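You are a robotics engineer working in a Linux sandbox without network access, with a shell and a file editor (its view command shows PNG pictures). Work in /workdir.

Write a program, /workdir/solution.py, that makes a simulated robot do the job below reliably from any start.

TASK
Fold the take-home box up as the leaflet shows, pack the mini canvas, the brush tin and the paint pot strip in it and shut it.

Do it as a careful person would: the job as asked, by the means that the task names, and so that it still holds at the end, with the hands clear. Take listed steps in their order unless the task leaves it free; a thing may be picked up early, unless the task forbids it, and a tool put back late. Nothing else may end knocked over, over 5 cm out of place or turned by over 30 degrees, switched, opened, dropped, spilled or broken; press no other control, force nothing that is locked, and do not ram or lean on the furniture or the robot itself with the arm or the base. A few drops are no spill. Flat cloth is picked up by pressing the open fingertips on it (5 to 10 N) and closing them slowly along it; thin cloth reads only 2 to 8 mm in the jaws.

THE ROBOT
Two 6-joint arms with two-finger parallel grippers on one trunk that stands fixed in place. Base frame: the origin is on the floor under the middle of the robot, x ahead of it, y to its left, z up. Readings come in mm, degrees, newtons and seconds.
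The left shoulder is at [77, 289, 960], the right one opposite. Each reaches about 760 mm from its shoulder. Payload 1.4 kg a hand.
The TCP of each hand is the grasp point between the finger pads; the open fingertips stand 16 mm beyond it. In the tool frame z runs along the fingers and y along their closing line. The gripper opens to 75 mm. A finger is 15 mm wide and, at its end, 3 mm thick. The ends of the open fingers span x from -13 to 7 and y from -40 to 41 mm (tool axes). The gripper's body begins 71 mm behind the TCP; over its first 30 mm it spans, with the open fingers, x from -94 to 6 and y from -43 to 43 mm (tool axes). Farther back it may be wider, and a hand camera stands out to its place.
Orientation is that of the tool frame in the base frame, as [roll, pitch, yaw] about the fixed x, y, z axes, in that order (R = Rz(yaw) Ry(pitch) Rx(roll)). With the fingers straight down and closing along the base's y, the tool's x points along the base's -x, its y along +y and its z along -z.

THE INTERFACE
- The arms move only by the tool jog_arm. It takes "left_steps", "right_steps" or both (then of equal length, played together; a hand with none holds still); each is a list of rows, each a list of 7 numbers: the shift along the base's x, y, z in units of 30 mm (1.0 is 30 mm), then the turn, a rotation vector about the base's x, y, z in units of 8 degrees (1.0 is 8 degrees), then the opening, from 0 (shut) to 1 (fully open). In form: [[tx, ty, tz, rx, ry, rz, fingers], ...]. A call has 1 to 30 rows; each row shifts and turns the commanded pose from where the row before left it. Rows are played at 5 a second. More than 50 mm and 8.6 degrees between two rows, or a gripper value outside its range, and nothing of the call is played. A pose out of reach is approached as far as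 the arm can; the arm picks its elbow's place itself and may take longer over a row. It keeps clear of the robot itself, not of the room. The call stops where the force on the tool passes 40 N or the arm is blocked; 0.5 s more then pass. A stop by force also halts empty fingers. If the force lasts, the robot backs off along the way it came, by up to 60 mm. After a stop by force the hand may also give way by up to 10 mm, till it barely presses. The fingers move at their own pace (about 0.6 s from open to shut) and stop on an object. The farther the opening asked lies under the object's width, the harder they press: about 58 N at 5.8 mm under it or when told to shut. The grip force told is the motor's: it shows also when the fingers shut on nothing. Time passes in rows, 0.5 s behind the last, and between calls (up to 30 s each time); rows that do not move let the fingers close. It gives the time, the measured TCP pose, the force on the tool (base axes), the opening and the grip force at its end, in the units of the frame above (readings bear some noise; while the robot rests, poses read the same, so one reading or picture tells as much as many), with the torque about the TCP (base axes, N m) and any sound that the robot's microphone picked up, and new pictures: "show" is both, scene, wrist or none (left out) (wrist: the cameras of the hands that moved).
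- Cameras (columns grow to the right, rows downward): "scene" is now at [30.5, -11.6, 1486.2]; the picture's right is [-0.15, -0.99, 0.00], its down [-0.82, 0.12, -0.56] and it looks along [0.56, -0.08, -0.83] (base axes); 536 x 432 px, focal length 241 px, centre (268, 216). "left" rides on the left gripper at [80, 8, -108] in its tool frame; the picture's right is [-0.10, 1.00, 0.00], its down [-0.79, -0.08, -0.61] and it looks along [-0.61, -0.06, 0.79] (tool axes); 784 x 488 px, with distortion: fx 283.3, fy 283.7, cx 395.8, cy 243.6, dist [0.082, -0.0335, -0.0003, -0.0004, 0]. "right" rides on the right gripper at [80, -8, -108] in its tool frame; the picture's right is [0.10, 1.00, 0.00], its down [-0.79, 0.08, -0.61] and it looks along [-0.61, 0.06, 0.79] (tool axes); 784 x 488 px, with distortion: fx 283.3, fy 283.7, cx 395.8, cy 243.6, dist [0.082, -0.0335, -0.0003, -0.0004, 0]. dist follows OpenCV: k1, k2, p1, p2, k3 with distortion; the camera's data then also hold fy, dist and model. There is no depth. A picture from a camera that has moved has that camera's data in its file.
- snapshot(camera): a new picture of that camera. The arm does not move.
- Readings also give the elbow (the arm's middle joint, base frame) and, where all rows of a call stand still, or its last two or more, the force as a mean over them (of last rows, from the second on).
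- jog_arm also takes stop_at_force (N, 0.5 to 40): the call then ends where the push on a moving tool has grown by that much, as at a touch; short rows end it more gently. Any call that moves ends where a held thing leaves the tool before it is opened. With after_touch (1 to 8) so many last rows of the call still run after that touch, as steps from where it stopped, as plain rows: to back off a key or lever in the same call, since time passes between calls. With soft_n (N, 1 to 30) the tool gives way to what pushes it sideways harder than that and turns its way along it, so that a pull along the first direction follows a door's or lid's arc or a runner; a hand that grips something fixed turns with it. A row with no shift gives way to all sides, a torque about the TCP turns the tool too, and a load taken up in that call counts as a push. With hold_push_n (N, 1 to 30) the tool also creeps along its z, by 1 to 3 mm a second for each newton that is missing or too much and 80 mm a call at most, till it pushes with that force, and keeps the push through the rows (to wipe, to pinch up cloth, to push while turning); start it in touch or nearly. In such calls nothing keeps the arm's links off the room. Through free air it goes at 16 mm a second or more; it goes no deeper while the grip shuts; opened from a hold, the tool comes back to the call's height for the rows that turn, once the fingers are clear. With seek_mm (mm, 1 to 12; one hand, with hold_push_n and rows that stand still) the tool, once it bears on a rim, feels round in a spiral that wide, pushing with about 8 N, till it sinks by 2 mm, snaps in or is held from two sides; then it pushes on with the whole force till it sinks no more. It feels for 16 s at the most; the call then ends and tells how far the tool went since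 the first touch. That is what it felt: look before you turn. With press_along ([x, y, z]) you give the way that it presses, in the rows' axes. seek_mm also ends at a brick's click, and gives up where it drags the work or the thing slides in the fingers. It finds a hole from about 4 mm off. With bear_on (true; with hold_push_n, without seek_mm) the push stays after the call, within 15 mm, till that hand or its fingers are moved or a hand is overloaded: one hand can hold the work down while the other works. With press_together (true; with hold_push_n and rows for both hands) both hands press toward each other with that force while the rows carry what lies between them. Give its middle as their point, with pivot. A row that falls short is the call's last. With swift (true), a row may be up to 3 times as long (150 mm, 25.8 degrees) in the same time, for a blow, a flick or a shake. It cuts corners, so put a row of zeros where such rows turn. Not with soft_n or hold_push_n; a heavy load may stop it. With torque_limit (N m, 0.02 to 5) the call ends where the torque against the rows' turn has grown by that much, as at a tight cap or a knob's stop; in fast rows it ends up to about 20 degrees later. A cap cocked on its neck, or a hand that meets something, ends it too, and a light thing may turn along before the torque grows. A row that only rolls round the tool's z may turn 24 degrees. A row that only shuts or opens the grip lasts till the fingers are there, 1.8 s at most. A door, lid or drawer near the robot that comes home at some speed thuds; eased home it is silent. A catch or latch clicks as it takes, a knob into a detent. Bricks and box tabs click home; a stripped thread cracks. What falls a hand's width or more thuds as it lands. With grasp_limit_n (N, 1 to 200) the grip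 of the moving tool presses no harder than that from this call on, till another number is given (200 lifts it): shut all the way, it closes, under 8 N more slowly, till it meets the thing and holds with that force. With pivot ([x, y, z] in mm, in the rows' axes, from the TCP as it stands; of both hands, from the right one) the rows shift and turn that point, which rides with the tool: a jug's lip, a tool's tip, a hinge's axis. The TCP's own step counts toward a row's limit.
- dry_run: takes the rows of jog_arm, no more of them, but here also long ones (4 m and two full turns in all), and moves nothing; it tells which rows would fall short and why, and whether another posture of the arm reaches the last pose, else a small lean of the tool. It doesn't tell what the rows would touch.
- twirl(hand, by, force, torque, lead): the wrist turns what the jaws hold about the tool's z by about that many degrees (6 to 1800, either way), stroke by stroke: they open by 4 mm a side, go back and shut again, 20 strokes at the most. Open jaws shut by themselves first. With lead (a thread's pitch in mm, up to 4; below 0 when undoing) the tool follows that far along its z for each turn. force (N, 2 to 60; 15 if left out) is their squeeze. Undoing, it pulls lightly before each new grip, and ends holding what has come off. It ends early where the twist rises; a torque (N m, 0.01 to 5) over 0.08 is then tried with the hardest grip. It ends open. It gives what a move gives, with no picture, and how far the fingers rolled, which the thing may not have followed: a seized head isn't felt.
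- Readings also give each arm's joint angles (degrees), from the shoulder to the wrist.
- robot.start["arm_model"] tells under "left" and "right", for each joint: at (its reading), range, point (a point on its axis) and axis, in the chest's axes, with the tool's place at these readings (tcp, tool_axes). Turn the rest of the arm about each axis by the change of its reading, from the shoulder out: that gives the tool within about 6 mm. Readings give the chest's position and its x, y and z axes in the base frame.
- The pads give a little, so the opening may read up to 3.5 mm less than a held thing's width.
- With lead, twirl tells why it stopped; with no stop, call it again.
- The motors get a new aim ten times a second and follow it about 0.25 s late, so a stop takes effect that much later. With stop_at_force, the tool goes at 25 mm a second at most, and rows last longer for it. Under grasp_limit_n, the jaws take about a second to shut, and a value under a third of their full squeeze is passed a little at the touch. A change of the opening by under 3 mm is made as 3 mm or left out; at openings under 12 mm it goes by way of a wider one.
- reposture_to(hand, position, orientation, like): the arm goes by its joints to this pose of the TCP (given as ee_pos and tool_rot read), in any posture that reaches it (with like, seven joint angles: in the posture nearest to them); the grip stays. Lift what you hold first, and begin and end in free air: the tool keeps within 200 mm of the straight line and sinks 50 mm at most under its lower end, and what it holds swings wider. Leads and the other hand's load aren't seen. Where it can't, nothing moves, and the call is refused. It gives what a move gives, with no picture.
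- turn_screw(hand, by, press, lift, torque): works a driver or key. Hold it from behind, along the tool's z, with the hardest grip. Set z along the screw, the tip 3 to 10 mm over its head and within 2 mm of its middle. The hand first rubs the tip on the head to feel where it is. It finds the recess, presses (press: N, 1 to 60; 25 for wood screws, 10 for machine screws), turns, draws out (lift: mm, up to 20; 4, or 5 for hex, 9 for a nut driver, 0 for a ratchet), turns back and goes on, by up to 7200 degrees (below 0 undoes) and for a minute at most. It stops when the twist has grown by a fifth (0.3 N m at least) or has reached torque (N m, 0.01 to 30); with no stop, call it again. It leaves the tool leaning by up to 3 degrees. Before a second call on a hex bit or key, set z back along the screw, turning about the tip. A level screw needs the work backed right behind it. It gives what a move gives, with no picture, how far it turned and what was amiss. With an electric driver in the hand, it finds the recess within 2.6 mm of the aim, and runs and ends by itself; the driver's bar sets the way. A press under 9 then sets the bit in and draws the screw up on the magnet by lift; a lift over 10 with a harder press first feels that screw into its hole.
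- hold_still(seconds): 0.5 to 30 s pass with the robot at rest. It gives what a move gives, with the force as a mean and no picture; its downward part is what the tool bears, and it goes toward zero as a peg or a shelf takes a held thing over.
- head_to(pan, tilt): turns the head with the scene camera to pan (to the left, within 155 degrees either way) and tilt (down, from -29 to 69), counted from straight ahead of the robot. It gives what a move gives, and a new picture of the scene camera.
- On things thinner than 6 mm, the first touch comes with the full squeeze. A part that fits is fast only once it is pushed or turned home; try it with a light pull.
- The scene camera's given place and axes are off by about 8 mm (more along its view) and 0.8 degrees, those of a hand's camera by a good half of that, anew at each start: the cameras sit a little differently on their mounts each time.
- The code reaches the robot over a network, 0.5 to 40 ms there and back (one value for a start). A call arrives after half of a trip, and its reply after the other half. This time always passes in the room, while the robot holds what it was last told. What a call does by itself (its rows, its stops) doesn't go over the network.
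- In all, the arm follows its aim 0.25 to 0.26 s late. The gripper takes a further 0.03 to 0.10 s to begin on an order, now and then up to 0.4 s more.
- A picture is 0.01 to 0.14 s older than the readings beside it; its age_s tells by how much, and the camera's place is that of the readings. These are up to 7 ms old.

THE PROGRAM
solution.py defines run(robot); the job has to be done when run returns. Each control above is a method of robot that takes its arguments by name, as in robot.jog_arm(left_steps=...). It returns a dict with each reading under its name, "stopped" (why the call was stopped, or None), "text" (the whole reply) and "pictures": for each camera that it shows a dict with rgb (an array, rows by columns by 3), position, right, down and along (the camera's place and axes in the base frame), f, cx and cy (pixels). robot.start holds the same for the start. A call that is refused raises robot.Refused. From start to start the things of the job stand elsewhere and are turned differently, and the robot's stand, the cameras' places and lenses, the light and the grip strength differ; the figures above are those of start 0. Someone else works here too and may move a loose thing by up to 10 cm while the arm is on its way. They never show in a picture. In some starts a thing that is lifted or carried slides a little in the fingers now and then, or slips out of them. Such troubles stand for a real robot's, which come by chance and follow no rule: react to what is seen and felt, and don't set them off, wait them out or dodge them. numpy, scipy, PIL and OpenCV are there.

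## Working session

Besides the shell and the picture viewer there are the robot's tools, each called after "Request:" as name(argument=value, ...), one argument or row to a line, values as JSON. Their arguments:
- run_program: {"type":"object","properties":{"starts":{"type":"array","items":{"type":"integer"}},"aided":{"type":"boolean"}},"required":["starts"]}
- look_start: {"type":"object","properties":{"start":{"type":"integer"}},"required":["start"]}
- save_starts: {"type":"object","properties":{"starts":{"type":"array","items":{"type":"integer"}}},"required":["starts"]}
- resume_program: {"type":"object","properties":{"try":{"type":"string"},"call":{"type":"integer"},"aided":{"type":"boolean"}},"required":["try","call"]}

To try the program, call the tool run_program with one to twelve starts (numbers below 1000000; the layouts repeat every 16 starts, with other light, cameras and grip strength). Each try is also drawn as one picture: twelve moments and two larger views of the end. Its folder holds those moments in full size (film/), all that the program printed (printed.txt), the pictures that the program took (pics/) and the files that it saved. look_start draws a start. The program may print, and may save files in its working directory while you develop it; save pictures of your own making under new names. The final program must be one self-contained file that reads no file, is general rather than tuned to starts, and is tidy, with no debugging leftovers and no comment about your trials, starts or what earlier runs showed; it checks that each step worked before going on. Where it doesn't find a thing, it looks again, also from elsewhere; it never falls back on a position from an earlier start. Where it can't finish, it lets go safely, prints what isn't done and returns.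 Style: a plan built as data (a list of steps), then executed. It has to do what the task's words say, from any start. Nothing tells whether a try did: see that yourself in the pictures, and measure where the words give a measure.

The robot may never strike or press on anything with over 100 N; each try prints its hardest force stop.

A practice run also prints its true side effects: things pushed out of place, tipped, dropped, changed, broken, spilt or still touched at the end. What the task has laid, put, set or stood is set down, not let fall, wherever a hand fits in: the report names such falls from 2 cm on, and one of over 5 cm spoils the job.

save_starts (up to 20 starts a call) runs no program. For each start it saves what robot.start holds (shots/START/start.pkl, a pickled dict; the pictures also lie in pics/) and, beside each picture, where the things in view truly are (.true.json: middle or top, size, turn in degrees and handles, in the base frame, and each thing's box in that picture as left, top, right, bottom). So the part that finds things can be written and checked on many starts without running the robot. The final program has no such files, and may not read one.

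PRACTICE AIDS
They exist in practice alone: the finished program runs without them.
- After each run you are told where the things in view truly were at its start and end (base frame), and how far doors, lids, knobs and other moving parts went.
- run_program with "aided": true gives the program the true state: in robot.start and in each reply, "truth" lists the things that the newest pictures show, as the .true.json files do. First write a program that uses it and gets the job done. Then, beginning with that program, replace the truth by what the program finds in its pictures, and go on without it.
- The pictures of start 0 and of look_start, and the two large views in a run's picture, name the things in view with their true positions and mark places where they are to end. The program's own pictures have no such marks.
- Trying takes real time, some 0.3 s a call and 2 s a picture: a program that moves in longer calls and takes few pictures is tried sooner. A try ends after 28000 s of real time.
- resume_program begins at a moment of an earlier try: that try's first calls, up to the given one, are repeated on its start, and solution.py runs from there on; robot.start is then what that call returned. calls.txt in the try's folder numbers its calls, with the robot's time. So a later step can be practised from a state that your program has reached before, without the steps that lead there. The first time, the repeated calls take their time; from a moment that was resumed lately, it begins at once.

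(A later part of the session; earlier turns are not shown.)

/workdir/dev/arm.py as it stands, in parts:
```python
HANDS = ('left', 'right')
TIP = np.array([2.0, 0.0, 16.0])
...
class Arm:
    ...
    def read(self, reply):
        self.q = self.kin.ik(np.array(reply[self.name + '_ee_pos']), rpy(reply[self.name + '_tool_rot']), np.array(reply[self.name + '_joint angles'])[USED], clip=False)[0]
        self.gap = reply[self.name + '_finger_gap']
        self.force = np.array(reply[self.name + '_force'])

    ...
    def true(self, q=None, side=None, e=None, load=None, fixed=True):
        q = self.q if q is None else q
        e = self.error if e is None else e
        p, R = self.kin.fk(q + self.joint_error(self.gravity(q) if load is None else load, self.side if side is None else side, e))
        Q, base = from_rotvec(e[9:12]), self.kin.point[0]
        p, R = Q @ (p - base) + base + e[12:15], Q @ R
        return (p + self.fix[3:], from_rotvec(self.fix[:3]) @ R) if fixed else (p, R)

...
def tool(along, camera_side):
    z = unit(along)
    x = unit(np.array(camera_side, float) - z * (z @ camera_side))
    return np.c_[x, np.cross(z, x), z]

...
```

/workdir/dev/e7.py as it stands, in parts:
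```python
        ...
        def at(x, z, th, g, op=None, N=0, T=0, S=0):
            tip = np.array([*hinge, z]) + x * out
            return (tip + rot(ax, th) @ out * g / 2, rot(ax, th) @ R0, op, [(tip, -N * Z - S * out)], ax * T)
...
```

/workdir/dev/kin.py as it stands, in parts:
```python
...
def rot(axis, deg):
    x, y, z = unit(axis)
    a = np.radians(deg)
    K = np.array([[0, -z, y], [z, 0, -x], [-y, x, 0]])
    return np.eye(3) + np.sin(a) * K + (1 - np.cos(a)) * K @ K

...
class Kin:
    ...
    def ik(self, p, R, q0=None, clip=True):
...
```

```bash
cd /workdir; cat dev/fit0.py dev/e7.py; ls runs; ls runs/017*; ls shots/3 shots/3/pics; python3 -c "
import json;d=json.load(open('shots/3/pics/000_scene.true.json'))
for t in (d if isinstance(d,list) else d.get('things',d)): print(t)
" | cut -c1-420
```

```text
from scipy.ndimage import map_coordinates

def inside(poly, pts):
    poly = np.asarray(poly, float)
    a, b = poly, np.roll(poly, -1, 0)
    x, y = pts[:, :1], pts[:, 1:2]
    with np.errstate(divide='ignore', invalid='ignore'):
        hit = ((a[:, 1] > y) != (b[:, 1] > y)) & (x < a[:, 0] + (y - a[:, 1]) * (b[:, 0] - a[:, 0]) / (b[:, 1] - a[:, 1]))
    return hit.sum(1) % 2 == 1

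def flat_edges(step=4.0):
    P, N, S = [], [], []
    for name, (_, _, _, poly) in PANELS.items():
        poly = np.array(poly, float)
        for i, (a, b) in enumerate(zip(poly, np.roll(poly, -1, 0))):
            L = np.linalg.norm(b - a)
            if L < 8: continue
            n = np.array([b[1] - a[1], a[0] - b[0]]) / L
            k = max(1, int((L - 4) / step))
            for s in (np.arange(k) + .5) / k:
                P.append(a + (b - a) * (2 + s * (L - 4)) / L); N.append(n); S.append((name, i))
    P, N = np.array(P), np.array(N)
    free = np.ones(len(P), bool)
    for name, (_, _, _, poly) in PANELS.items():
        for d in (1.0, 4.0):
            free &= ~inside(poly, P + d * N)
    return np.c_[P[free], np.full(free.sum(), CARD)], np.c_[N[free], np.zeros(free.sum())], [s for s, f in zip(S, free) if f]

FLAT_P, FLAT_N, FLAT_S = flat_edges()

def cardness(rgb):
    im = cv2.GaussianBlur(rgb.astype(np.float32), (0, 0), 0.8)
    return im

def match(cam, img, P, N, reach):
    uv = cam.project(P)
    T = np.cross(N, Z)
    t = cam.project(P + T) - uv
    n = np.stack([t[:, 1], -t[:, 0]], 1); n /= np.linalg.norm(n, axis=1, keepdims=True) + 1e-9
    n *= np.sign(np.sum(n * (cam.project(P + N) - uv), 1))[:, None]
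    s = np.arange(-reach - 3, reach + 3.1, 0.5)
    pts = uv[:, None] + n[:, None] * s[None, :, None]
    prof = cv2.remap(img, pts[..., 0].astype(np.float32), pts[..., 1].astype(np.float32), cv2.INTER_LINEAR)
    g = prof[..., 1]
    step = g[:, :-4] - g[:, 4:]
    step = step[:, 4:-4]
    inn, out = prof[:, :-12], prof[:, 12:]
    warm = lambda c: (c[..., 0] - c[..., 2]) / (c[..., 0] + 10)
    ok = (warm(inn) > 0.12) & (warm(out) > 0.12) & (inn[..., 1] > 1.2 * out[..., 1]) & (inn[..., 1] > 0.78 * inn[..., 0])
    sc = np.where(ok, step / (inn[..., 1] + 30), 0)
    i = np.clip(sc.argmax(1), 1, sc.shape[1] - 2); r = np.arange(len(i))
    a, b, c = step[r, i - 1], step[r, i], step[r, i + 1]
    sub = np.clip(0.5 * (a - c) / np.minimum(a - 2 * b + c, -1e-6), -1, 1)
    d = s[6:-6][i] + 0.5 * sub
    H, W = g.shape[0], 0
    good = (sc[r, i] > 0.08) & (uv[:, 0] > 6) & (uv[:, 1] > 6) & (uv[:, 0] < img.shape[1] - 6) & (uv[:, 1] < img.shape[0] - 6) & ((P - cam.t) @ cam.R[:, 2] > 20)
    m = uv + n * d[:, None]
    if getattr(cam, 'mask', None) is not None:
        for w in (uv, m):
            good &= map_coordinates(cam.mask, w.T[::-1], order=0, cval=1) == 0
    return m, n, good

def fit_cam(cam, Rb, tb, centre=None, reaches=(40, 30, 20, 12, 8, 5, 3, 3), sig=(5, 10)):
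    img = cardness(cam.rgb)
    P, N = FLAT_P @ Rb.T + tb, FLAT_N @ Rb.T
    R0, t0 = cam.R.copy(), cam.t.copy()
    c = t0 if centre is None else centre
    def setx(x):
        Q = from_rotvec(x[:3]); cam.R = Q @ R0; cam.t = c + Q @ (t0 - c) + x[3:]
    x = np.zeros(6)
    prior = np.diag([1 / sig[0]] * 3 + [1 / sig[1]] * 3)
    for reach in reaches:
        setx(x)
        m, n, good = match(cam, img, P, N, reach)
        m, n, Pg = m[good], n[good], P[good]
        for it in range(4):
            def res(x):
                setx(x); return np.sum((cam.project(Pg) - m) * n, 1)
            r = res(x)
            J = np.stack([(res(x + 0.01 * e) - r) / 0.01 for e in np.eye(6)], 1)
            s = max(0.5, reach / (2 + 2 * it))
            w = 1 / (1 + (r / s) ** 2) / s ** 2 * 0.2
            H = J.T @ (J * w[:, None]) + prior ** 2
            x = x - np.linalg.solve(H, J.T @ (w * r) + prior ** 2 @ x)
    r = res(x)
    return x, r, good, np.linalg.inv(H), m, n

def draw(cam, Rb, tb, angles={}, im=None, col=(255, 0, 0), sc=1):
    im = cam.rgb.copy() if im is None else im
    for name, (R, t) in frames(angles).items():
        poly = np.array(PANELS[name][3], float)
        pts = np.concatenate([np.linspace(a, b, 8) for a, b in zip(poly, np.roll(poly, -1, 0))])
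        P = (np.c_[pts, np.full(len(pts), CARD)] @ R.T + t) @ Rb.T + tb
        uv = (cam.project(P) + .5) * sc - .5
        ok = ((P - cam.t) @ cam.R[:, 2] > 10) & (np.abs(uv).max(1) < 3000)
        for i in range(len(uv) - 1):
            if ok[i] and ok[i + 1]:
                cv2.line(im, tuple(np.round(uv[i] * 16).astype(int)), tuple(np.round(uv[i + 1] * 16).astype(int)), col, 1, cv2.LINE_AA, 4)
    return im
def run(robot):
    spy, rig = begin(robot)
    try:
        fix_mount(rig)
        rig.picture('scene')
        Rb, tb = spy.box()
        H = Hands(rig, Rb, tb)
        hinge, out, cam = (112, 88.2), np.array([0, 1., 0]), [1, 0, 0]
        ax = np.cross(out, Z)
        R0 = tool([0, 0, -1], cam)
        def at(x, z, th, g, op=None, N=0, T=0, S=0):
            tip = np.array([*hinge, z]) + x * out
            return (tip + rot(ax, th) @ out * g / 2, rot(ax, th) @ R0, op, [(tip, -N * Z - S * out)], ax * T)
        def stroke(tilt, hold):
            H.Rb, H.tb = spy.box()
            th = spy.angles()['bearN']
            t0 = -2 if th < 5 else 0
            g1 = 58.3 * np.cos(np.radians(th)) if th < 60 else 3
            H.go('right', [at(-7, 70, t0, 75, 75), at(-7, 10, t0, 75)], settle=1)
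            H.go('right', [at(-7, 2.8, t0, 75, 75, 8, -150)], speed=5)
            H.go('right', [at(-7 + 6 * s, 2.8, t0, 75 + (g1 - 75) * s, 75 + (g1 - 3 - 75) * s, 10, -150) for s in np.linspace(0, 1, 5 if th < 60 else 12)[1:]])
            g = rig.arm['right'].gap
            H.go('right', [at(-1, 2.8 + 3 * np.sin(np.radians(t)), t, g, None, 12, 130, 2) for t in np.linspace(0, tilt, 7)[1:]], speed=10)
            for i in range(0, hold, 30): rig.robot.hold_still(seconds=min(30, hold - i))
            print('  held', hold, spy.state())
            H.go('right', [at(-1, 2.8 + 3 * np.sin(np.radians(t)), t, g, None, 10, 50, 0) for t in np.linspace(tilt, 12 if th > 5 else 35, 5)[1:]], speed=10)
            H.go('right', [at(-1, 5, 5, gg, gg, 3) for gg in (g + 5, g + 10, 75, 75)] + [at(-1, 5, 0, 75, 75)], 'open', speed=15)
        stroke(58, 0)
        for hold in (0, 5, 30, 90, 180):
            stroke(70 - spy.angles()['bearN'] - 8, hold)
        for i in range(3):
            rig.robot.hold_still(seconds=30); print(spy.state())
    finally:
        spy.save()
002_start1
003_start3
004_start3
005_start3
006_start3
007_start3
008_start3
009_start3
010_start3
011_start3
012_start3
013_start3
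014_start3
015_start3
016_start3
017_start3
018_start3
019_start3
020_start3
021_start3
calls.txt
ck_t.pkl
film
film.png
log.pkl
pics
printed.txt
solution.py
shots/3:
pics
start.pkl

shots/3/pics:
000_left.json
000_left.png
000_left.true.json
000_right.json
000_right.png
000_right.true.json
000_scene.json
000_scene.png
000_scene.true.json
{'name': 'take-home box', 'centre': [417.0, -124.0, 731.0], 'size': [173.0, 183.0, 3.0], 'yaw': 177.0, 'tilt': 0, 'foot_top_z': [730.0, 733.0], 'box': [298, 187, 358, 242]}
{'name': 'mini canvas', 'centre': [399.0, 162.0, 738.0], 'size': [70.0, 50.0, 16.0], 'yaw': -160.0, 'tilt': 0, 'foot_top_z': [730.0, 746.0], 'box': [234, 195, 252, 218]}
{'name': 'take-home box inside', 'top': [417.0, -126.0, 733.0], 'size': [146.0, 146.0], 'yaw': 177.0}
{'name': 'brush tin', 'centre': [417.0, 246.0, 738.0], 'size': [100.0, 36.0, 16.0], 'yaw': 3.0, 'tilt': 0, 'foot_top_z': [730.0, 746.0], 'box': [212, 185, 227, 213]}
{'name': 'paint pot strip', 'centre': [281.0, 88.0, 739.0], 'size': [112.0, 26.0, 18.0], 'yaw': -134.0, 'tilt': 0, 'foot_top_z': [730.0, 748.0], 'box': [246, 226, 273, 257]}
{'name': 'take-home box inner wall', 'centre': [427.0, 54.0, 731.0], 'handles': [[428.0, 72.0, 731.0]], 'moves': 'turns', 'axis': [1.0, -0.05, 0.0], 'pivot': [425.0, 27.0, 731.0], 'now': -0.0, 'shut_open': [90.0, 0.0], 'box': [264, 183, 288, 227]}
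{'name': 'take-home box right side', 'centre': [304.0, -118.0, 731.0], 'moves': 'turns', 'axis': [0.05, 1.0, 0.0], 'pivot': [331.0, -119.0, 731.0], 'now': 0.0, 'shut_open': [90.0, 0.0], 'box': [296, 232, 354, 258]}
{'name': 'take-home box wall top', 'centre': [425.0, 24.0, 731.0], 'moves': 'turns', 'axis': [1.0, -0.05, 0.0], 'pivot': [425.0, 21.0, 731.0], 'now': -0.0, 'shut_open': [90.0, 0.0], 'box': [279, 185, 289, 228]}
{'name': 'take-home box right front ear', 'centre': [311.0, 0.0, 731.0], 'handles': [[316.0, 22.0, 731.0]], 'moves': 'turns', 'axis': [1.0, -0.05, 0.0], 'pivot': [308.0, -30.0, 731.0], 'now': -0.0, 'shut_open': [90.0, 0.0], 'box': [278, 229, 298, 246]}
{'name': 'take-home box front wall', 'centre': [423.0, -6.0, 731.0], 'moves': 'turns', 'axis': [1.0, -0.05, 0.0], 'pivot': [422.0, -32.0, 731.0], 'now': -0.0, 'shut_open': [90.0, 0.0], 'box': [281, 184, 305, 232]}
{'name': 'take-home box right back ear', 'centre': [298.0, -235.0, 731.0], 'handles': [[301.0, -258.0, 731.0]], 'moves': 'turns', 'axis': [-1.0, 0.05, 0.0], 'pivot': [299.0, -206.0, 731.0], 'now': 0.0, 'shut_open': [90.0, 0.0], 'box': [354, 242, 374, 260]}
{'name': 'take-home box back wall', 'centre': [411.0, -242.0, 731.0], 'moves': 'turns', 'axis': [-1.0, 0.05, 0.0], 'pivot': [412.0, -215.0, 731.0], 'now': -0.0, 'shut_open': [90.0, 0.0], 'box': [355, 195, 373, 245]}
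{'name': 'take-home box left front ear', 'centre': [536.0, -12.0, 731.0], 'handles': [[527.0, 11.0, 731.0]], 'moves': 'turns', 'axis': [1.0, -0.05, 0.0], 'pivot': [535.0, -42.0, 731.0], 'now': -0.0, 'shut_open': [90.0, 0.0], 'box': [289, 173, 307, 186]}
{'name': 'take-home box left side', 'centre': [530.0, -130.0, 731.0], 'moves': 'turns', 'axis': [-0.05, -1.0, 0.0], 'pivot': [504.0, -128.0, 731.0], 'now': 0.0, 'shut_open': [90.0, 0.0], 'box': [305, 174, 357, 195]}
{'name': 'box leaflet', 'centre': [657.0, 44.0, 863.0], 'size': [420.0, 193.0, 265.0], 'yaw': -90.0, 'tilt': 0, 'foot_top_z': [730.0, 995.0], 'box': [229, 72, 354, 178]}
{'name': 'take-home box right lid wing', 'centre': [302.0, -353.0, 731.0], 'handles': [[285.0, -364.0, 731.0]], 'moves': 'turns', 'axis': [0.05, 1.0, 0.0], 'pivot': [323.0, -350.0, 731.0], 'now': 0.0, 'shut_open': [90.0, 0.0], 'box': [374, 244, 428, 266]}
```

View /workdir/start0/pics/000_scene.png

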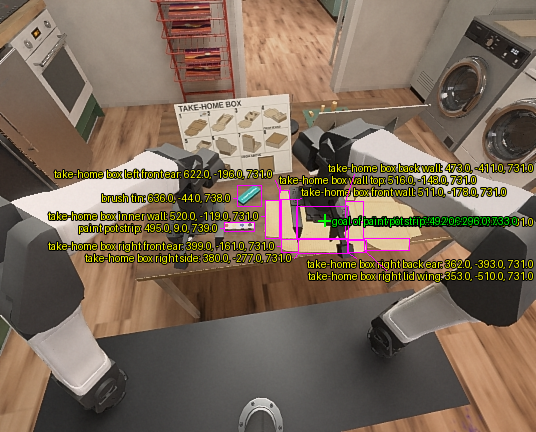

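```bash
cd /workdir; cat > solution.py <<'E'
import time
def run(robot):
    t=time.time()
    robot.hold_still(seconds=20)
    robot.hold_still(seconds=20)
    print(round(t)%10000, round(time.time())%10000)
E
```

```text
(no output)
```

Request:
run_program(
  starts=[0,1,2,3],
  aided=true,
)

```text
start 0: the program ran to its end; ended at 41 s after 2 calls; force stops 0; side effects: none; picture: runs/022_start0/film.png
truly, at the start (base frame, mm): take-home box middle [492.0, -295.0, 731.0], turned 171.0 degrees; mini canvas middle [486.0, 188.0, 738.0], turned 136.0 degrees; take-home box inside top [492.0, -296.0, 733.0], turned 171.0 degrees; brush tin middle [636.0, -44.0, 738.0], turned -51.0 degrees; paint pot strip middle [495.0, 9.0, 739.0], turned -96.0 degrees; take-home box right front ear middle [399.0, -161.0, 731.0], turned to -0.0 degrees (shut 90.0, open 0.0); take-home box right side middle [380.0, -277.0, 731.0], turned to -0.0 degrees (shut 90.0, open 0.0); take-home box front wall middle [511.0, -178.0, 731.0], turned to -0.0 degrees (shut 90.0, open 0.0); take-home box right back ear middle [362.0, -393.0, 731.0], turned to 0.0 degrees (shut 90.0, open 0.0); take-home box wall top middle [516.0, -148.0, 731.0], turned to -0.0 degrees (shut 90.0, open 0.0); take-home box inner wall middle [520.0, -119.0, 731.0], turned to -0.0 degrees (shut 90.0, open 0.0); take-home box back wall middle [473.0, -411.0, 731.0], turned to -0.0 degrees (shut 90.0, open 0.0); take-home box left front ear middle [622.0, -196.0, 731.0], turned to -0.0 degrees (shut 90.0, open 0.0); take-home box right lid wing middle [353.0, -510.0, 731.0], turned to 0.0 degrees (shut 90.0, open 0.0); take-home box left side middle [604.0, -313.0, 731.0], turned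 to -0.0 degrees (shut 90.0, open 0.0)
truly, at the end (base frame, mm): take-home box middle [492.0, -295.0, 731.0], turned 171.0 degrees; mini canvas middle [486.0, 188.0, 738.0], turned 136.0 degrees; take-home box inside top [492.0, -296.0, 733.0], turned 171.0 degrees; brush tin middle [636.0, -44.0, 738.0], turned -51.0 degrees; paint pot strip middle [495.0, 9.0, 739.0], turned -96.0 degrees; take-home box right front ear middle [399.0, -161.0, 731.0], turned to -0.0 degrees (shut 90.0, open 0.0); take-home box right side middle [380.0, -277.0, 731.0], turned to -0.0 degrees (shut 90.0, open 0.0); take-home box front wall middle [511.0, -178.0, 731.0], turned to -0.0 degrees (shut 90.0, open 0.0); take-home box right back ear middle [362.0, -393.0, 731.0], turned to 0.0 degrees (shut 90.0, open 0.0); take-home box wall top middle [516.0, -148.0, 731.0], turned to -0.0 degrees (shut 90.0, open 0.0); take-home box inner wall middle [520.0, -119.0, 731.0], turned to -0.0 degrees (shut 90.0, open 0.0); take-home box back wall middle [473.0, -411.0, 731.0], turned to -0.0 degrees (shut 90.0, open 0.0); take-home box left front ear middle [622.0, -196.0, 731.0], turned to -0.0 degrees (shut 90.0, open 0.0); take-home box right lid wing middle [353.0, -510.0, 731.0], turned to 0.0 degrees (shut 90.0, open 0.0); take-home box left side middle [604.0, -313.0, 731.0], turned to -0.0 degrees (shut 90.0, open 0.0)
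truly, parts that move: take-home box right front ear turns from 90 (shut) to 0 (open) degrees: -0 at the start, -0 to -0 on the way, -0 at the end; take-home box right side turns from 90 (shut) to 0 (open) degrees: -0 at the start, -0 to -0 on the way, -0 at the end; take-home box front wall turns from 90 (shut) to 0 (open) degrees: -0 at the start, -0 to -0 on the way, -0 at the end; take-home box right back ear turns from 90 (shut) to 0 (open) degrees: 0 at the start, 0 to 0 on the way, 0 at the end; take-home box wall top turns from 90 (shut) to 0 (open) degrees: -0 at the start, -0 to -0 on the way, -0 at the end; take-home box inner wall turns from 90 (shut) to 0 (open) degrees: -0 at the start, -0 to -0 on the way, -0 at the end; take-home box back wall turns from 90 (shut) to 0 (open) degrees: -0 at the start, -0 to -0 on the way, -0 at the end; take-home box left front ear turns from 90 (shut) to 0 (open) degrees: -0 at the start, -0 to -0 on the way, -0 at the end
375 409

start 1: the program ran to its end; ended at 41 s after 2 calls; force stops 0; side effects: none; picture: runs/022_start1/film.png
truly, at the start (base frame, mm): take-home box middle [472.0, -267.0, 731.0], turned -175.0 degrees; mini canvas middle [437.0, 260.0, 738.0], turned -158.0 degrees; take-home box inside top [472.0, -269.0, 733.0], turned -175.0 degrees; brush tin middle [569.0, 20.0, 738.0], turned -160.0 degrees; paint pot strip middle [434.0, 66.0, 739.0], turned -140.0 degrees; take-home box right front ear middle [350.0, -159.0, 731.0], turned to -0.0 degrees (shut 90.0, open 0.0); take-home box right side middle [359.0, -276.0, 731.0], turned to 0.0 degrees (shut 90.0, open 0.0); take-home box front wall middle [462.0, -149.0, 731.0], turned to -0.0 degrees (shut 90.0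, open 0.0); take-home box wall top middle [460.0, -120.0, 731.0], turned to -0.0 degrees (shut 90.0, open 0.0); take-home box inner wall middle [458.0, -90.0, 731.0], turned to -0.0 degrees (shut 90.0, open 0.0); take-home box right back ear middle [369.0, -394.0, 731.0], turned to 0.0 degrees (shut 90.0, open 0.0); take-home box back wall middle [482.0, -385.0, 731.0], turned to -0.0 degrees (shut 90.0, open 0.0); take-home box left front ear middle [575.0, -141.0, 731.0], turned to -0.0 degrees (shut 90.0, open 0.0); take-home box left side middle [585.0, -258.0, 731.0], turned to 0.0 degrees (shut 90.0, open 0.0); take-home box left back ear middle [594.0, -375.0, 731.0], turned to 0.0 degrees (shut 90.0, open 0.0); take-home box right lid wing middle [389.0, -510.0, 731.0], turned to 0.0 degrees (shut 90.0, open 0.0)
truly, at the end (base frame, mm): take-home box middle [472.0, -267.0, 731.0], turned -175.0 degrees; mini canvas middle [437.0, 260.0, 738.0], turned -158.0 degrees; take-home box inside top [472.0, -269.0, 733.0], turned -175.0 degrees; brush tin middle [569.0, 20.0, 738.0], turned -160.0 degrees; paint pot strip middle [434.0, 66.0, 739.0], turned -140.0 degrees; take-home box right front ear middle [350.0, -159.0, 731.0], turned to -0.0 degrees (shut 90.0, open 0.0); take-home box right side middle [359.0, -276.0, 731.0], turned to 0.0 degrees (shut 90.0, open 0.0); take-home box front wall middle [462.0, -149.0, 731.0], turned to -0.0 degrees (shut 90.0, open 0.0); take-home box wall top middle [460.0, -120.0, 731.0], turned to -0.0 degrees (shut 90.0, open 0.0); take-home box inner wall middle [458.0, -90.0, 731.0], turned to -0.0 degrees (shut 90.0, open 0.0); take-home box right back ear middle [369.0, -394.0, 731.0], turned to 0.0 degrees (shut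 90.0, open 0.0); take-home box back wall middle [482.0, -385.0, 731.0], turned to -0.0 degrees (shut 90.0, open 0.0); take-home box left front ear middle [575.0, -141.0, 731.0], turned to -0.0 degrees (shut 90.0, open 0.0); take-home box left side middle [585.0, -258.0, 731.0], turned to 0.0 degrees (shut 90.0, open 0.0); take-home box left back ear middle [594.0, -375.0, 731.0], turned to 0.0 degrees (shut 90.0, open 0.0); take-home box right lid wing middle [389.0, -510.0, 731.0], turned to 0.0 degrees (shut 90.0, open 0.0)
truly, parts that move: take-home box right front ear turns from 90 (shut) to 0 (open) degrees: -0 at the start, -0 to -0 on the way, -0 at the end; take-home box right side turns from 90 (shut) to 0 (open) degrees: 0 at the start, 0 to 0 on the way, 0 at the end; take-home box front wall turns from 90 (shut) to 0 (open) degrees: -0 at the start, -0 to -0 on the way, -0 at the end; take-home box wall top turns from 90 (shut) to 0 (open) degrees: -0 at the start, -0 to -0 on the way, -0 at the end; take-home box inner wall turns from 90 (shut) to 0 (open) degrees: -0 at the start, -0 to -0 on the way, -0 at the end; take-home box right back ear turns from 90 (shut) to 0 (open) degrees: 0 at the start, 0 to 0 on the way, 0 at the end; take-home box back wall turns from 90 (shut) to 0 (open) degrees: -0 at the start, -0 to -0 on the way, -0 at the end; take-home box left front ear turns from 90 (shut) to 0 (open) degrees: -0 at the start, -0 to -0 on the way, -0 at the end
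375 410

start 2: the program ran to its end; ended at 41 s after 2 calls; force stops 0; side effects: none; picture: runs/022_start2/film.png
truly, at the start (base frame, mm): take-home box middle [540.0, -190.0, 731.0], turned 153.0 degrees; mini canvas middle [454.0, 171.0, 738.0], turned -39.0 degrees; take-home box inside top [539.0, -191.0, 733.0], turned 153.0 degrees; brush tin middle [565.0, 235.0, 738.0], turned -8.0 degrees; paint pot strip middle [616.0, 61.0, 739.0], turned 130.0 degrees; take-home box right side middle [439.0, -138.0, 731.0], turned to 0.0 degrees (shut 90.0, open 0.0); take-home box right back ear middle [385.0, -243.0, 731.0], turned to 0.0 degrees (shut 90.0, open 0.0); take-home box right front ear middle [493.0, -34.0, 731.0], turned to -0.0 degrees (shut 90.0, open 0.0); take-home box right lid wing middle [341.0, -352.0, 731.0], turned to 0.0 degrees (shut 90.0, open 0.0); take-home box back wall middle [486.0, -295.0, 731.0], turned to -0.0 degrees (shut 90.0, open 0.0); take-home box front wall middle [593.0, -84.0, 731.0], turned to -0.0 degrees (shut 90.0, open 0.0); take-home box wall top middle [607.0, -58.0, 731.0], turned to -0.0 degrees (shut 90.0, open 0.0); take-home box inner wall middle [620.0, -32.0, 731.0], turned to -0.0 degrees (shut 90.0, open 0.0); take-home box lid middle [434.0, -396.0, 731.0], turned to 0.0 degrees (shut 90.0, open 0.0); take-home box left side middle [640.0, -241.0, 731.0], turned to -0.0 degrees (shut 90.0, open 0.0); take-home box left back ear middle [586.0, -346.0, 731.0], turned to 0.0 degrees (shut 90.0, open 0.0)
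truly, at the end (base frame, mm): take-home box middle [540.0, -190.0, 731.0], turned 153.0 degrees; mini canvas middle [454.0, 171.0, 738.0], turned -39.0 degrees; take-home box inside top [539.0, -191.0, 733.0], turned 153.0 degrees; brush tin middle [565.0, 235.0, 738.0], turned -8.0 degrees; paint pot strip middle [616.0, 61.0, 739.0], turned 130.0 degrees; take-home box right side middle [439.0, -138.0, 731.0], turned to 0.0 degrees (shut 90.0, open 0.0); take-home box right back ear middle [385.0, -243.0, 731.0], turned to 0.0 degrees (shut 90.0, open 0.0); take-home box right front ear middle [493.0, -34.0, 731.0], turned to -0.0 degrees (shut 90.0, open 0.0); take-home box right lid wing middle [341.0, -352.0, 731.0], turned to 0.0 degrees (shut 90.0, open 0.0); take-home box back wall middle [486.0, -295.0, 731.0], turned to -0.0 degrees (shut 90.0, open 0.0); take-home box front wall middle [593.0, -84.0, 731.0], turned to -0.0 degrees (shut 90.0, open 0.0); take-home box wall top middle [607.0, -58.0, 731.0], turned to -0.0 degrees (shut 90.0, open 0.0); take-home box inner wall middle [620.0, -32.0, 731.0], turned to -0.0 degrees (shut 90.0, open 0.0); take-home box lid middle [434.0, -396.0, 731.0], turned to 0.0 degrees (shut 90.0, open 0.0); take-home box left side middle [640.0, -241.0, 731.0], turned to -0.0 degrees (shut 90.0, open 0.0); take-home box left back ear middle [586.0, -346.0, 731.0], turned to 0.0 degrees (shut 90.0, open 0.0)
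truly, parts that move: take-home box right side turns from 90 (shut) to 0 (open) degrees: 0 at the start, 0 to 0 on the way, 0 at the end; take-home box right back ear turns from 90 (shut) to 0 (open) degrees: 0 at the start, 0 to 0 on the way, 0 at the end; take-home box right front ear turns from 90 (shut) to 0 (open) degrees: -0 at the start, -0 to -0 on the way, -0 at the end; take-home box right lid wing turns from 90 (shut) to 0 (open) degrees: 0 at the start, 0 to 0 on the way, 0 at the end; take-home box back wall turns from 90 (shut) to 0 (open) degrees: -0 at the start, -0 to -0 on the way, -0 at the end; take-home box front wall turns from 90 (shut) to 0 (open) degrees: -0 at the start, -0 to -0 on the way, -0 at the end; take-home box wall top turns from 90 (shut) to 0 (open) degrees: -0 at the start, -0 to -0 on the way, -0 at the end; take-home box inner wall turns from 90 (shut) to 0 (open) degrees: -0 at the start, -0 to -0 on the way, -0 at the end
375 410

start 3: the program ran to its end; ended at 41 s after 2 calls; force stops 0; side effects: none; picture: runs/022_start3/film.png
truly, at the start (base frame, mm): take-home box middle [417.0, -124.0, 731.0], turned 177.0 degrees; mini canvas middle [399.0, 162.0, 738.0], turned -160.0 degrees; take-home box inside top [417.0, -126.0, 733.0], turned 177.0 degrees; brush tin middle [417.0, 246.0, 738.0], turned 3.0 degrees; paint pot strip middle [281.0, 88.0, 739.0], turned -134.0 degrees; take-home box inner wall middle [427.0, 54.0, 731.0], turned to -0.0 degrees (shut 90.0, open 0.0); take-home box right side middle [304.0, -118.0, 731.0], turned to 0.0 degrees (shut 90.0, open 0.0); take-home box wall top middle [425.0, 24.0, 731.0], turned to -0.0 degrees (shut 90.0, open 0.0); take-home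 box right front ear middle [311.0, 0.0, 731.0], turned to -0.0 degrees (shut 90.0, open 0.0); take-home box front wall middle [423.0, -6.0, 731.0], turned to -0.0 degrees (shut 90.0, open 0.0); take-home box right back ear middle [298.0, -235.0, 731.0], turned to 0.0 degrees (shut 90.0, open 0.0); take-home box back wall middle [411.0, -242.0, 731.0], turned to -0.0 degrees (shut 90.0, open 0.0); take-home box left front ear middle [536.0, -12.0, 731.0], turned to -0.0 degrees (shut 90.0, open 0.0); take-home box left side middle [530.0, -130.0, 731.0], turned to 0.0 degrees (shut 90.0, open 0.0); box leaflet middle [657.0, 44.0, 863.0], turned -90.0 degrees; take-home box right lid wing middle [302.0, -353.0, 731.0], turned to 0.0 degrees (shut 90.0, open 0.0)
truly, at the end (base frame, mm): take-home box middle [417.0, -124.0, 731.0], turned 177.0 degrees; mini canvas middle [399.0, 162.0, 738.0], turned -160.0 degrees; take-home box inside top [417.0, -126.0, 733.0], turned 177.0 degrees; brush tin middle [417.0, 246.0, 738.0], turned 3.0 degrees; paint pot strip middle [281.0, 88.0, 739.0], turned -134.0 degrees; take-home box inner wall middle [427.0, 54.0, 731.0], turned to -0.0 degrees (shut 90.0, open 0.0); take-home box right side middle [304.0, -118.0, 731.0], turned to 0.0 degrees (shut 90.0, open 0.0); take-home box wall top middle [425.0, 24.0, 731.0], turned to -0.0 degrees (shut 90.0, open 0.0); take-home box right front ear middle [311.0, 0.0, 731.0], turned to -0.0 degrees (shut 90.0, open 0.0); take-home box front wall middle [423.0, -6.0, 731.0], turned to -0.0 degrees (shut 90.0, open 0.0); take-home box right back ear middle [298.0, -235.0, 731.0], turned to 0.0 degrees (shut 90.0, open 0.0); take-home box back wall middle [411.0, -242.0, 731.0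], turned to -0.0 degrees (shut 90.0, open 0.0); take-home box left front ear middle [536.0, -12.0, 731.0], turned to -0.0 degrees (shut 90.0, open 0.0); take-home box left side middle [530.0, -130.0, 731.0], turned to 0.0 degrees (shut 90.0, open 0.0); box leaflet middle [657.0, 44.0, 863.0], turned -90.0 degrees; take-home box right lid wing middle [302.0, -353.0, 731.0], turned to 0.0 degrees (shut 90.0, open 0.0)
truly, parts that move: take-home box inner wall turns from 90 (shut) to 0 (open) degrees: -0 at the start, -0 to -0 on the way, -0 at the end; take-home box right side turns from 90 (shut) to 0 (open) degrees: 0 at the start, 0 to 0 on the way, 0 at the end; take-home box wall top turns from 90 (shut) to 0 (open) degrees: -0 at the start, -0 to -0 on the way, -0 at the end; take-home box right front ear turns from 90 (shut) to 0 (open) degrees: -0 at the start, -0 to -0 on the way, -0 at the end; take-home box front wall turns from 90 (shut) to 0 (open) degrees: -0 at the start, -0 to -0 on the way, -0 at the end; take-home box right back ear turns from 90 (shut) to 0 (open) degrees: 0 at the start, 0 to 0 on the way, 0 at the end; take-home box back wall turns from 90 (shut) to 0 (open) degrees: -0 at the start, -0 to -0 on the way, -0 at the end; take-home box left front ear turns from 90 (shut) to 0 (open) degrees: -0 at the start, -0 to -0 on the way, -0 at the end
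374 409
```

```bash
cd /workdir; ls -la --time-style=full-iso runs/02[2-5]*/printed.txt; cat runs/02[2-5]*/printed.txt
```

```text
-rw-r--r-- 1 agent agent 8 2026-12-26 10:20:09.192664847 +0000 runs/022_start0/printed.txt
-rw-r--r-- 1 agent agent 8 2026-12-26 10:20:09.528531687 +0000 runs/022_start1/printed.txt
-rw-r--r-- 1 agent agent 8 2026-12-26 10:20:10.014939646 +0000 runs/022_start2/printed.txt
-rw-r--r-- 1 agent agent 8 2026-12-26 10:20:08.690939598 +0000 runs/022_start3/printed.txt
375 409
375 410
375 410
374 409
```

```bash
cd /workdir/dev; cat > r1.py <<'E'
exec(open('load.py').read())
st=pickle.load(open('/workdir/shots/3/start.pkl','rb'))
K={h:Kin(st,h) for h in HANDS}
k=K['right']
print(((k.point-k.tcp)@k.axes), k.axis@k.axes, k.range, k.point)
def ok(k,p,R,q0):
    q,m=k.ik(p,R,q0,clip=False)
    mg=np.minimum(q-k.range[:,0],k.range[:,1]-q)-[0,0,8,0,0,0]
    return m<1 and mg.min()>3,q
def maxtilt(h,x,y,lam,cam):
    k=K[h]
    R0=rot(X,lam)@tool([0,0,-1],[0,cam,0])
    q=k.at.copy(); 
    q,_=k.ik(np.array([x+25,y,760.]),tool([0,0,-1],[1,0,0]),q)
    q[5]=0
    best=None
    for ph in range(0,71,5):
        R=rot(Y,ph)@R0
        p=np.array([x,y,733.])+rot(Y,ph)@[-25,0,0]-R@TIP
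        g,q1=ok(k,p,R,q)
        if not g and ph==0:
            for s in (-90,90):
                q2=q.copy();q2[5]=s
                g,q1=ok(k,p,R,q2)
                if g:break
        if not g: break
        q=q1;best=ph
    return best
for h in HANDS:
  for y in ((-550,-450,-350,-250,-150,-50,50) if h=='right' else (-250,-150,-50,50)):
    out=[]
    for x in (260,300,340,380,420):
        out.append('/'.join(str(max([maxtilt(h,x,y,l,c) or 0 for c in (1,-1)])) for l in (-40,-25,0,25,40)))
    print(h,y,'   '.join(out))
E
python3 r1.py
```

```text
[[ 252.19 -179.45   66.78]
 [ 235.2  -168.67   25.95]
 [ 172.99 -128.07 -227.39]
 [ -43.52    0.79 -240.37]
 [ -77.96   20.11 -166.34]
 [ -44.01   -0.07 -131.07]] [[ 0.    0.01 -1.  ]
 [ 0.51  0.86  0.01]
 [ 0.51  0.86  0.01]
 [ 0.51  0.86  0.01]
 [ 0.86 -0.51  0.  ]
 [-0.    0.    1.  ]] [[-148.  173.]
 [ -88.  118.]
 [   2.  175.]
 [ -88.   88.]
 [   2.  178.]
 [-118.  118.]] [[  60.  -299.9  919. ]
 [  77.  -289.4  959.9]
 [ 139.6 -251.1 1213.5]
 [ 354.4 -119.5 1227.3]
 [ 388.3  -98.8 1153.4]
 [ 354.5 -119.  1118. ]]
left -250 0/10/0/0/0   0/0/0/0/0   0/0/0/0/0   10/0/0/0/0   0/0/0/0/0
left -150 70/45/5/0/0   60/35/0/0/0   50/25/0/0/0   0/0/0/0/0   25/10/0/0/0
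left -50 70/55/35/0/0   65/50/25/0/0   55/40/20/0/0   45/35/10/0/0   40/25/5/0/0
left 50 65/60/45/25/5   60/55/40/20/0   55/45/35/15/0   55/40/25/5/0   50/40/20/0/0
right -550 65/60/45/25/5   60/55/40/20/0   55/45/35/15/0   55/40/25/5/0   50/40/20/0/0
right -450 70/65/50/45/35   65/60/45/35/30   60/50/45/30/20   50/45/35/25/15   45/40/30/20/5
right -350 65/65/60/55/55   60/55/50/50/45   50/50/45/40/40   45/40/40/35/30   35/35/35/30/25
right -250 55/55/60/65/65   45/50/50/55/60   40/40/45/50/50   30/35/40/40/45   25/30/35/35/35
right -150 35/45/50/65/70   30/35/45/60/65   20/30/45/50/60   15/25/35/45/50   5/20/30/40/45
right -50 5/25/45/60/65   0/20/40/55/60   0/15/35/45/55   0/5/25/40/55   0/0/20/40/50
right 50 0/0/35/55/70   0/0/25/50/65   0/0/20/40/55   0/0/10/35/45   0/0/5/25/40
```

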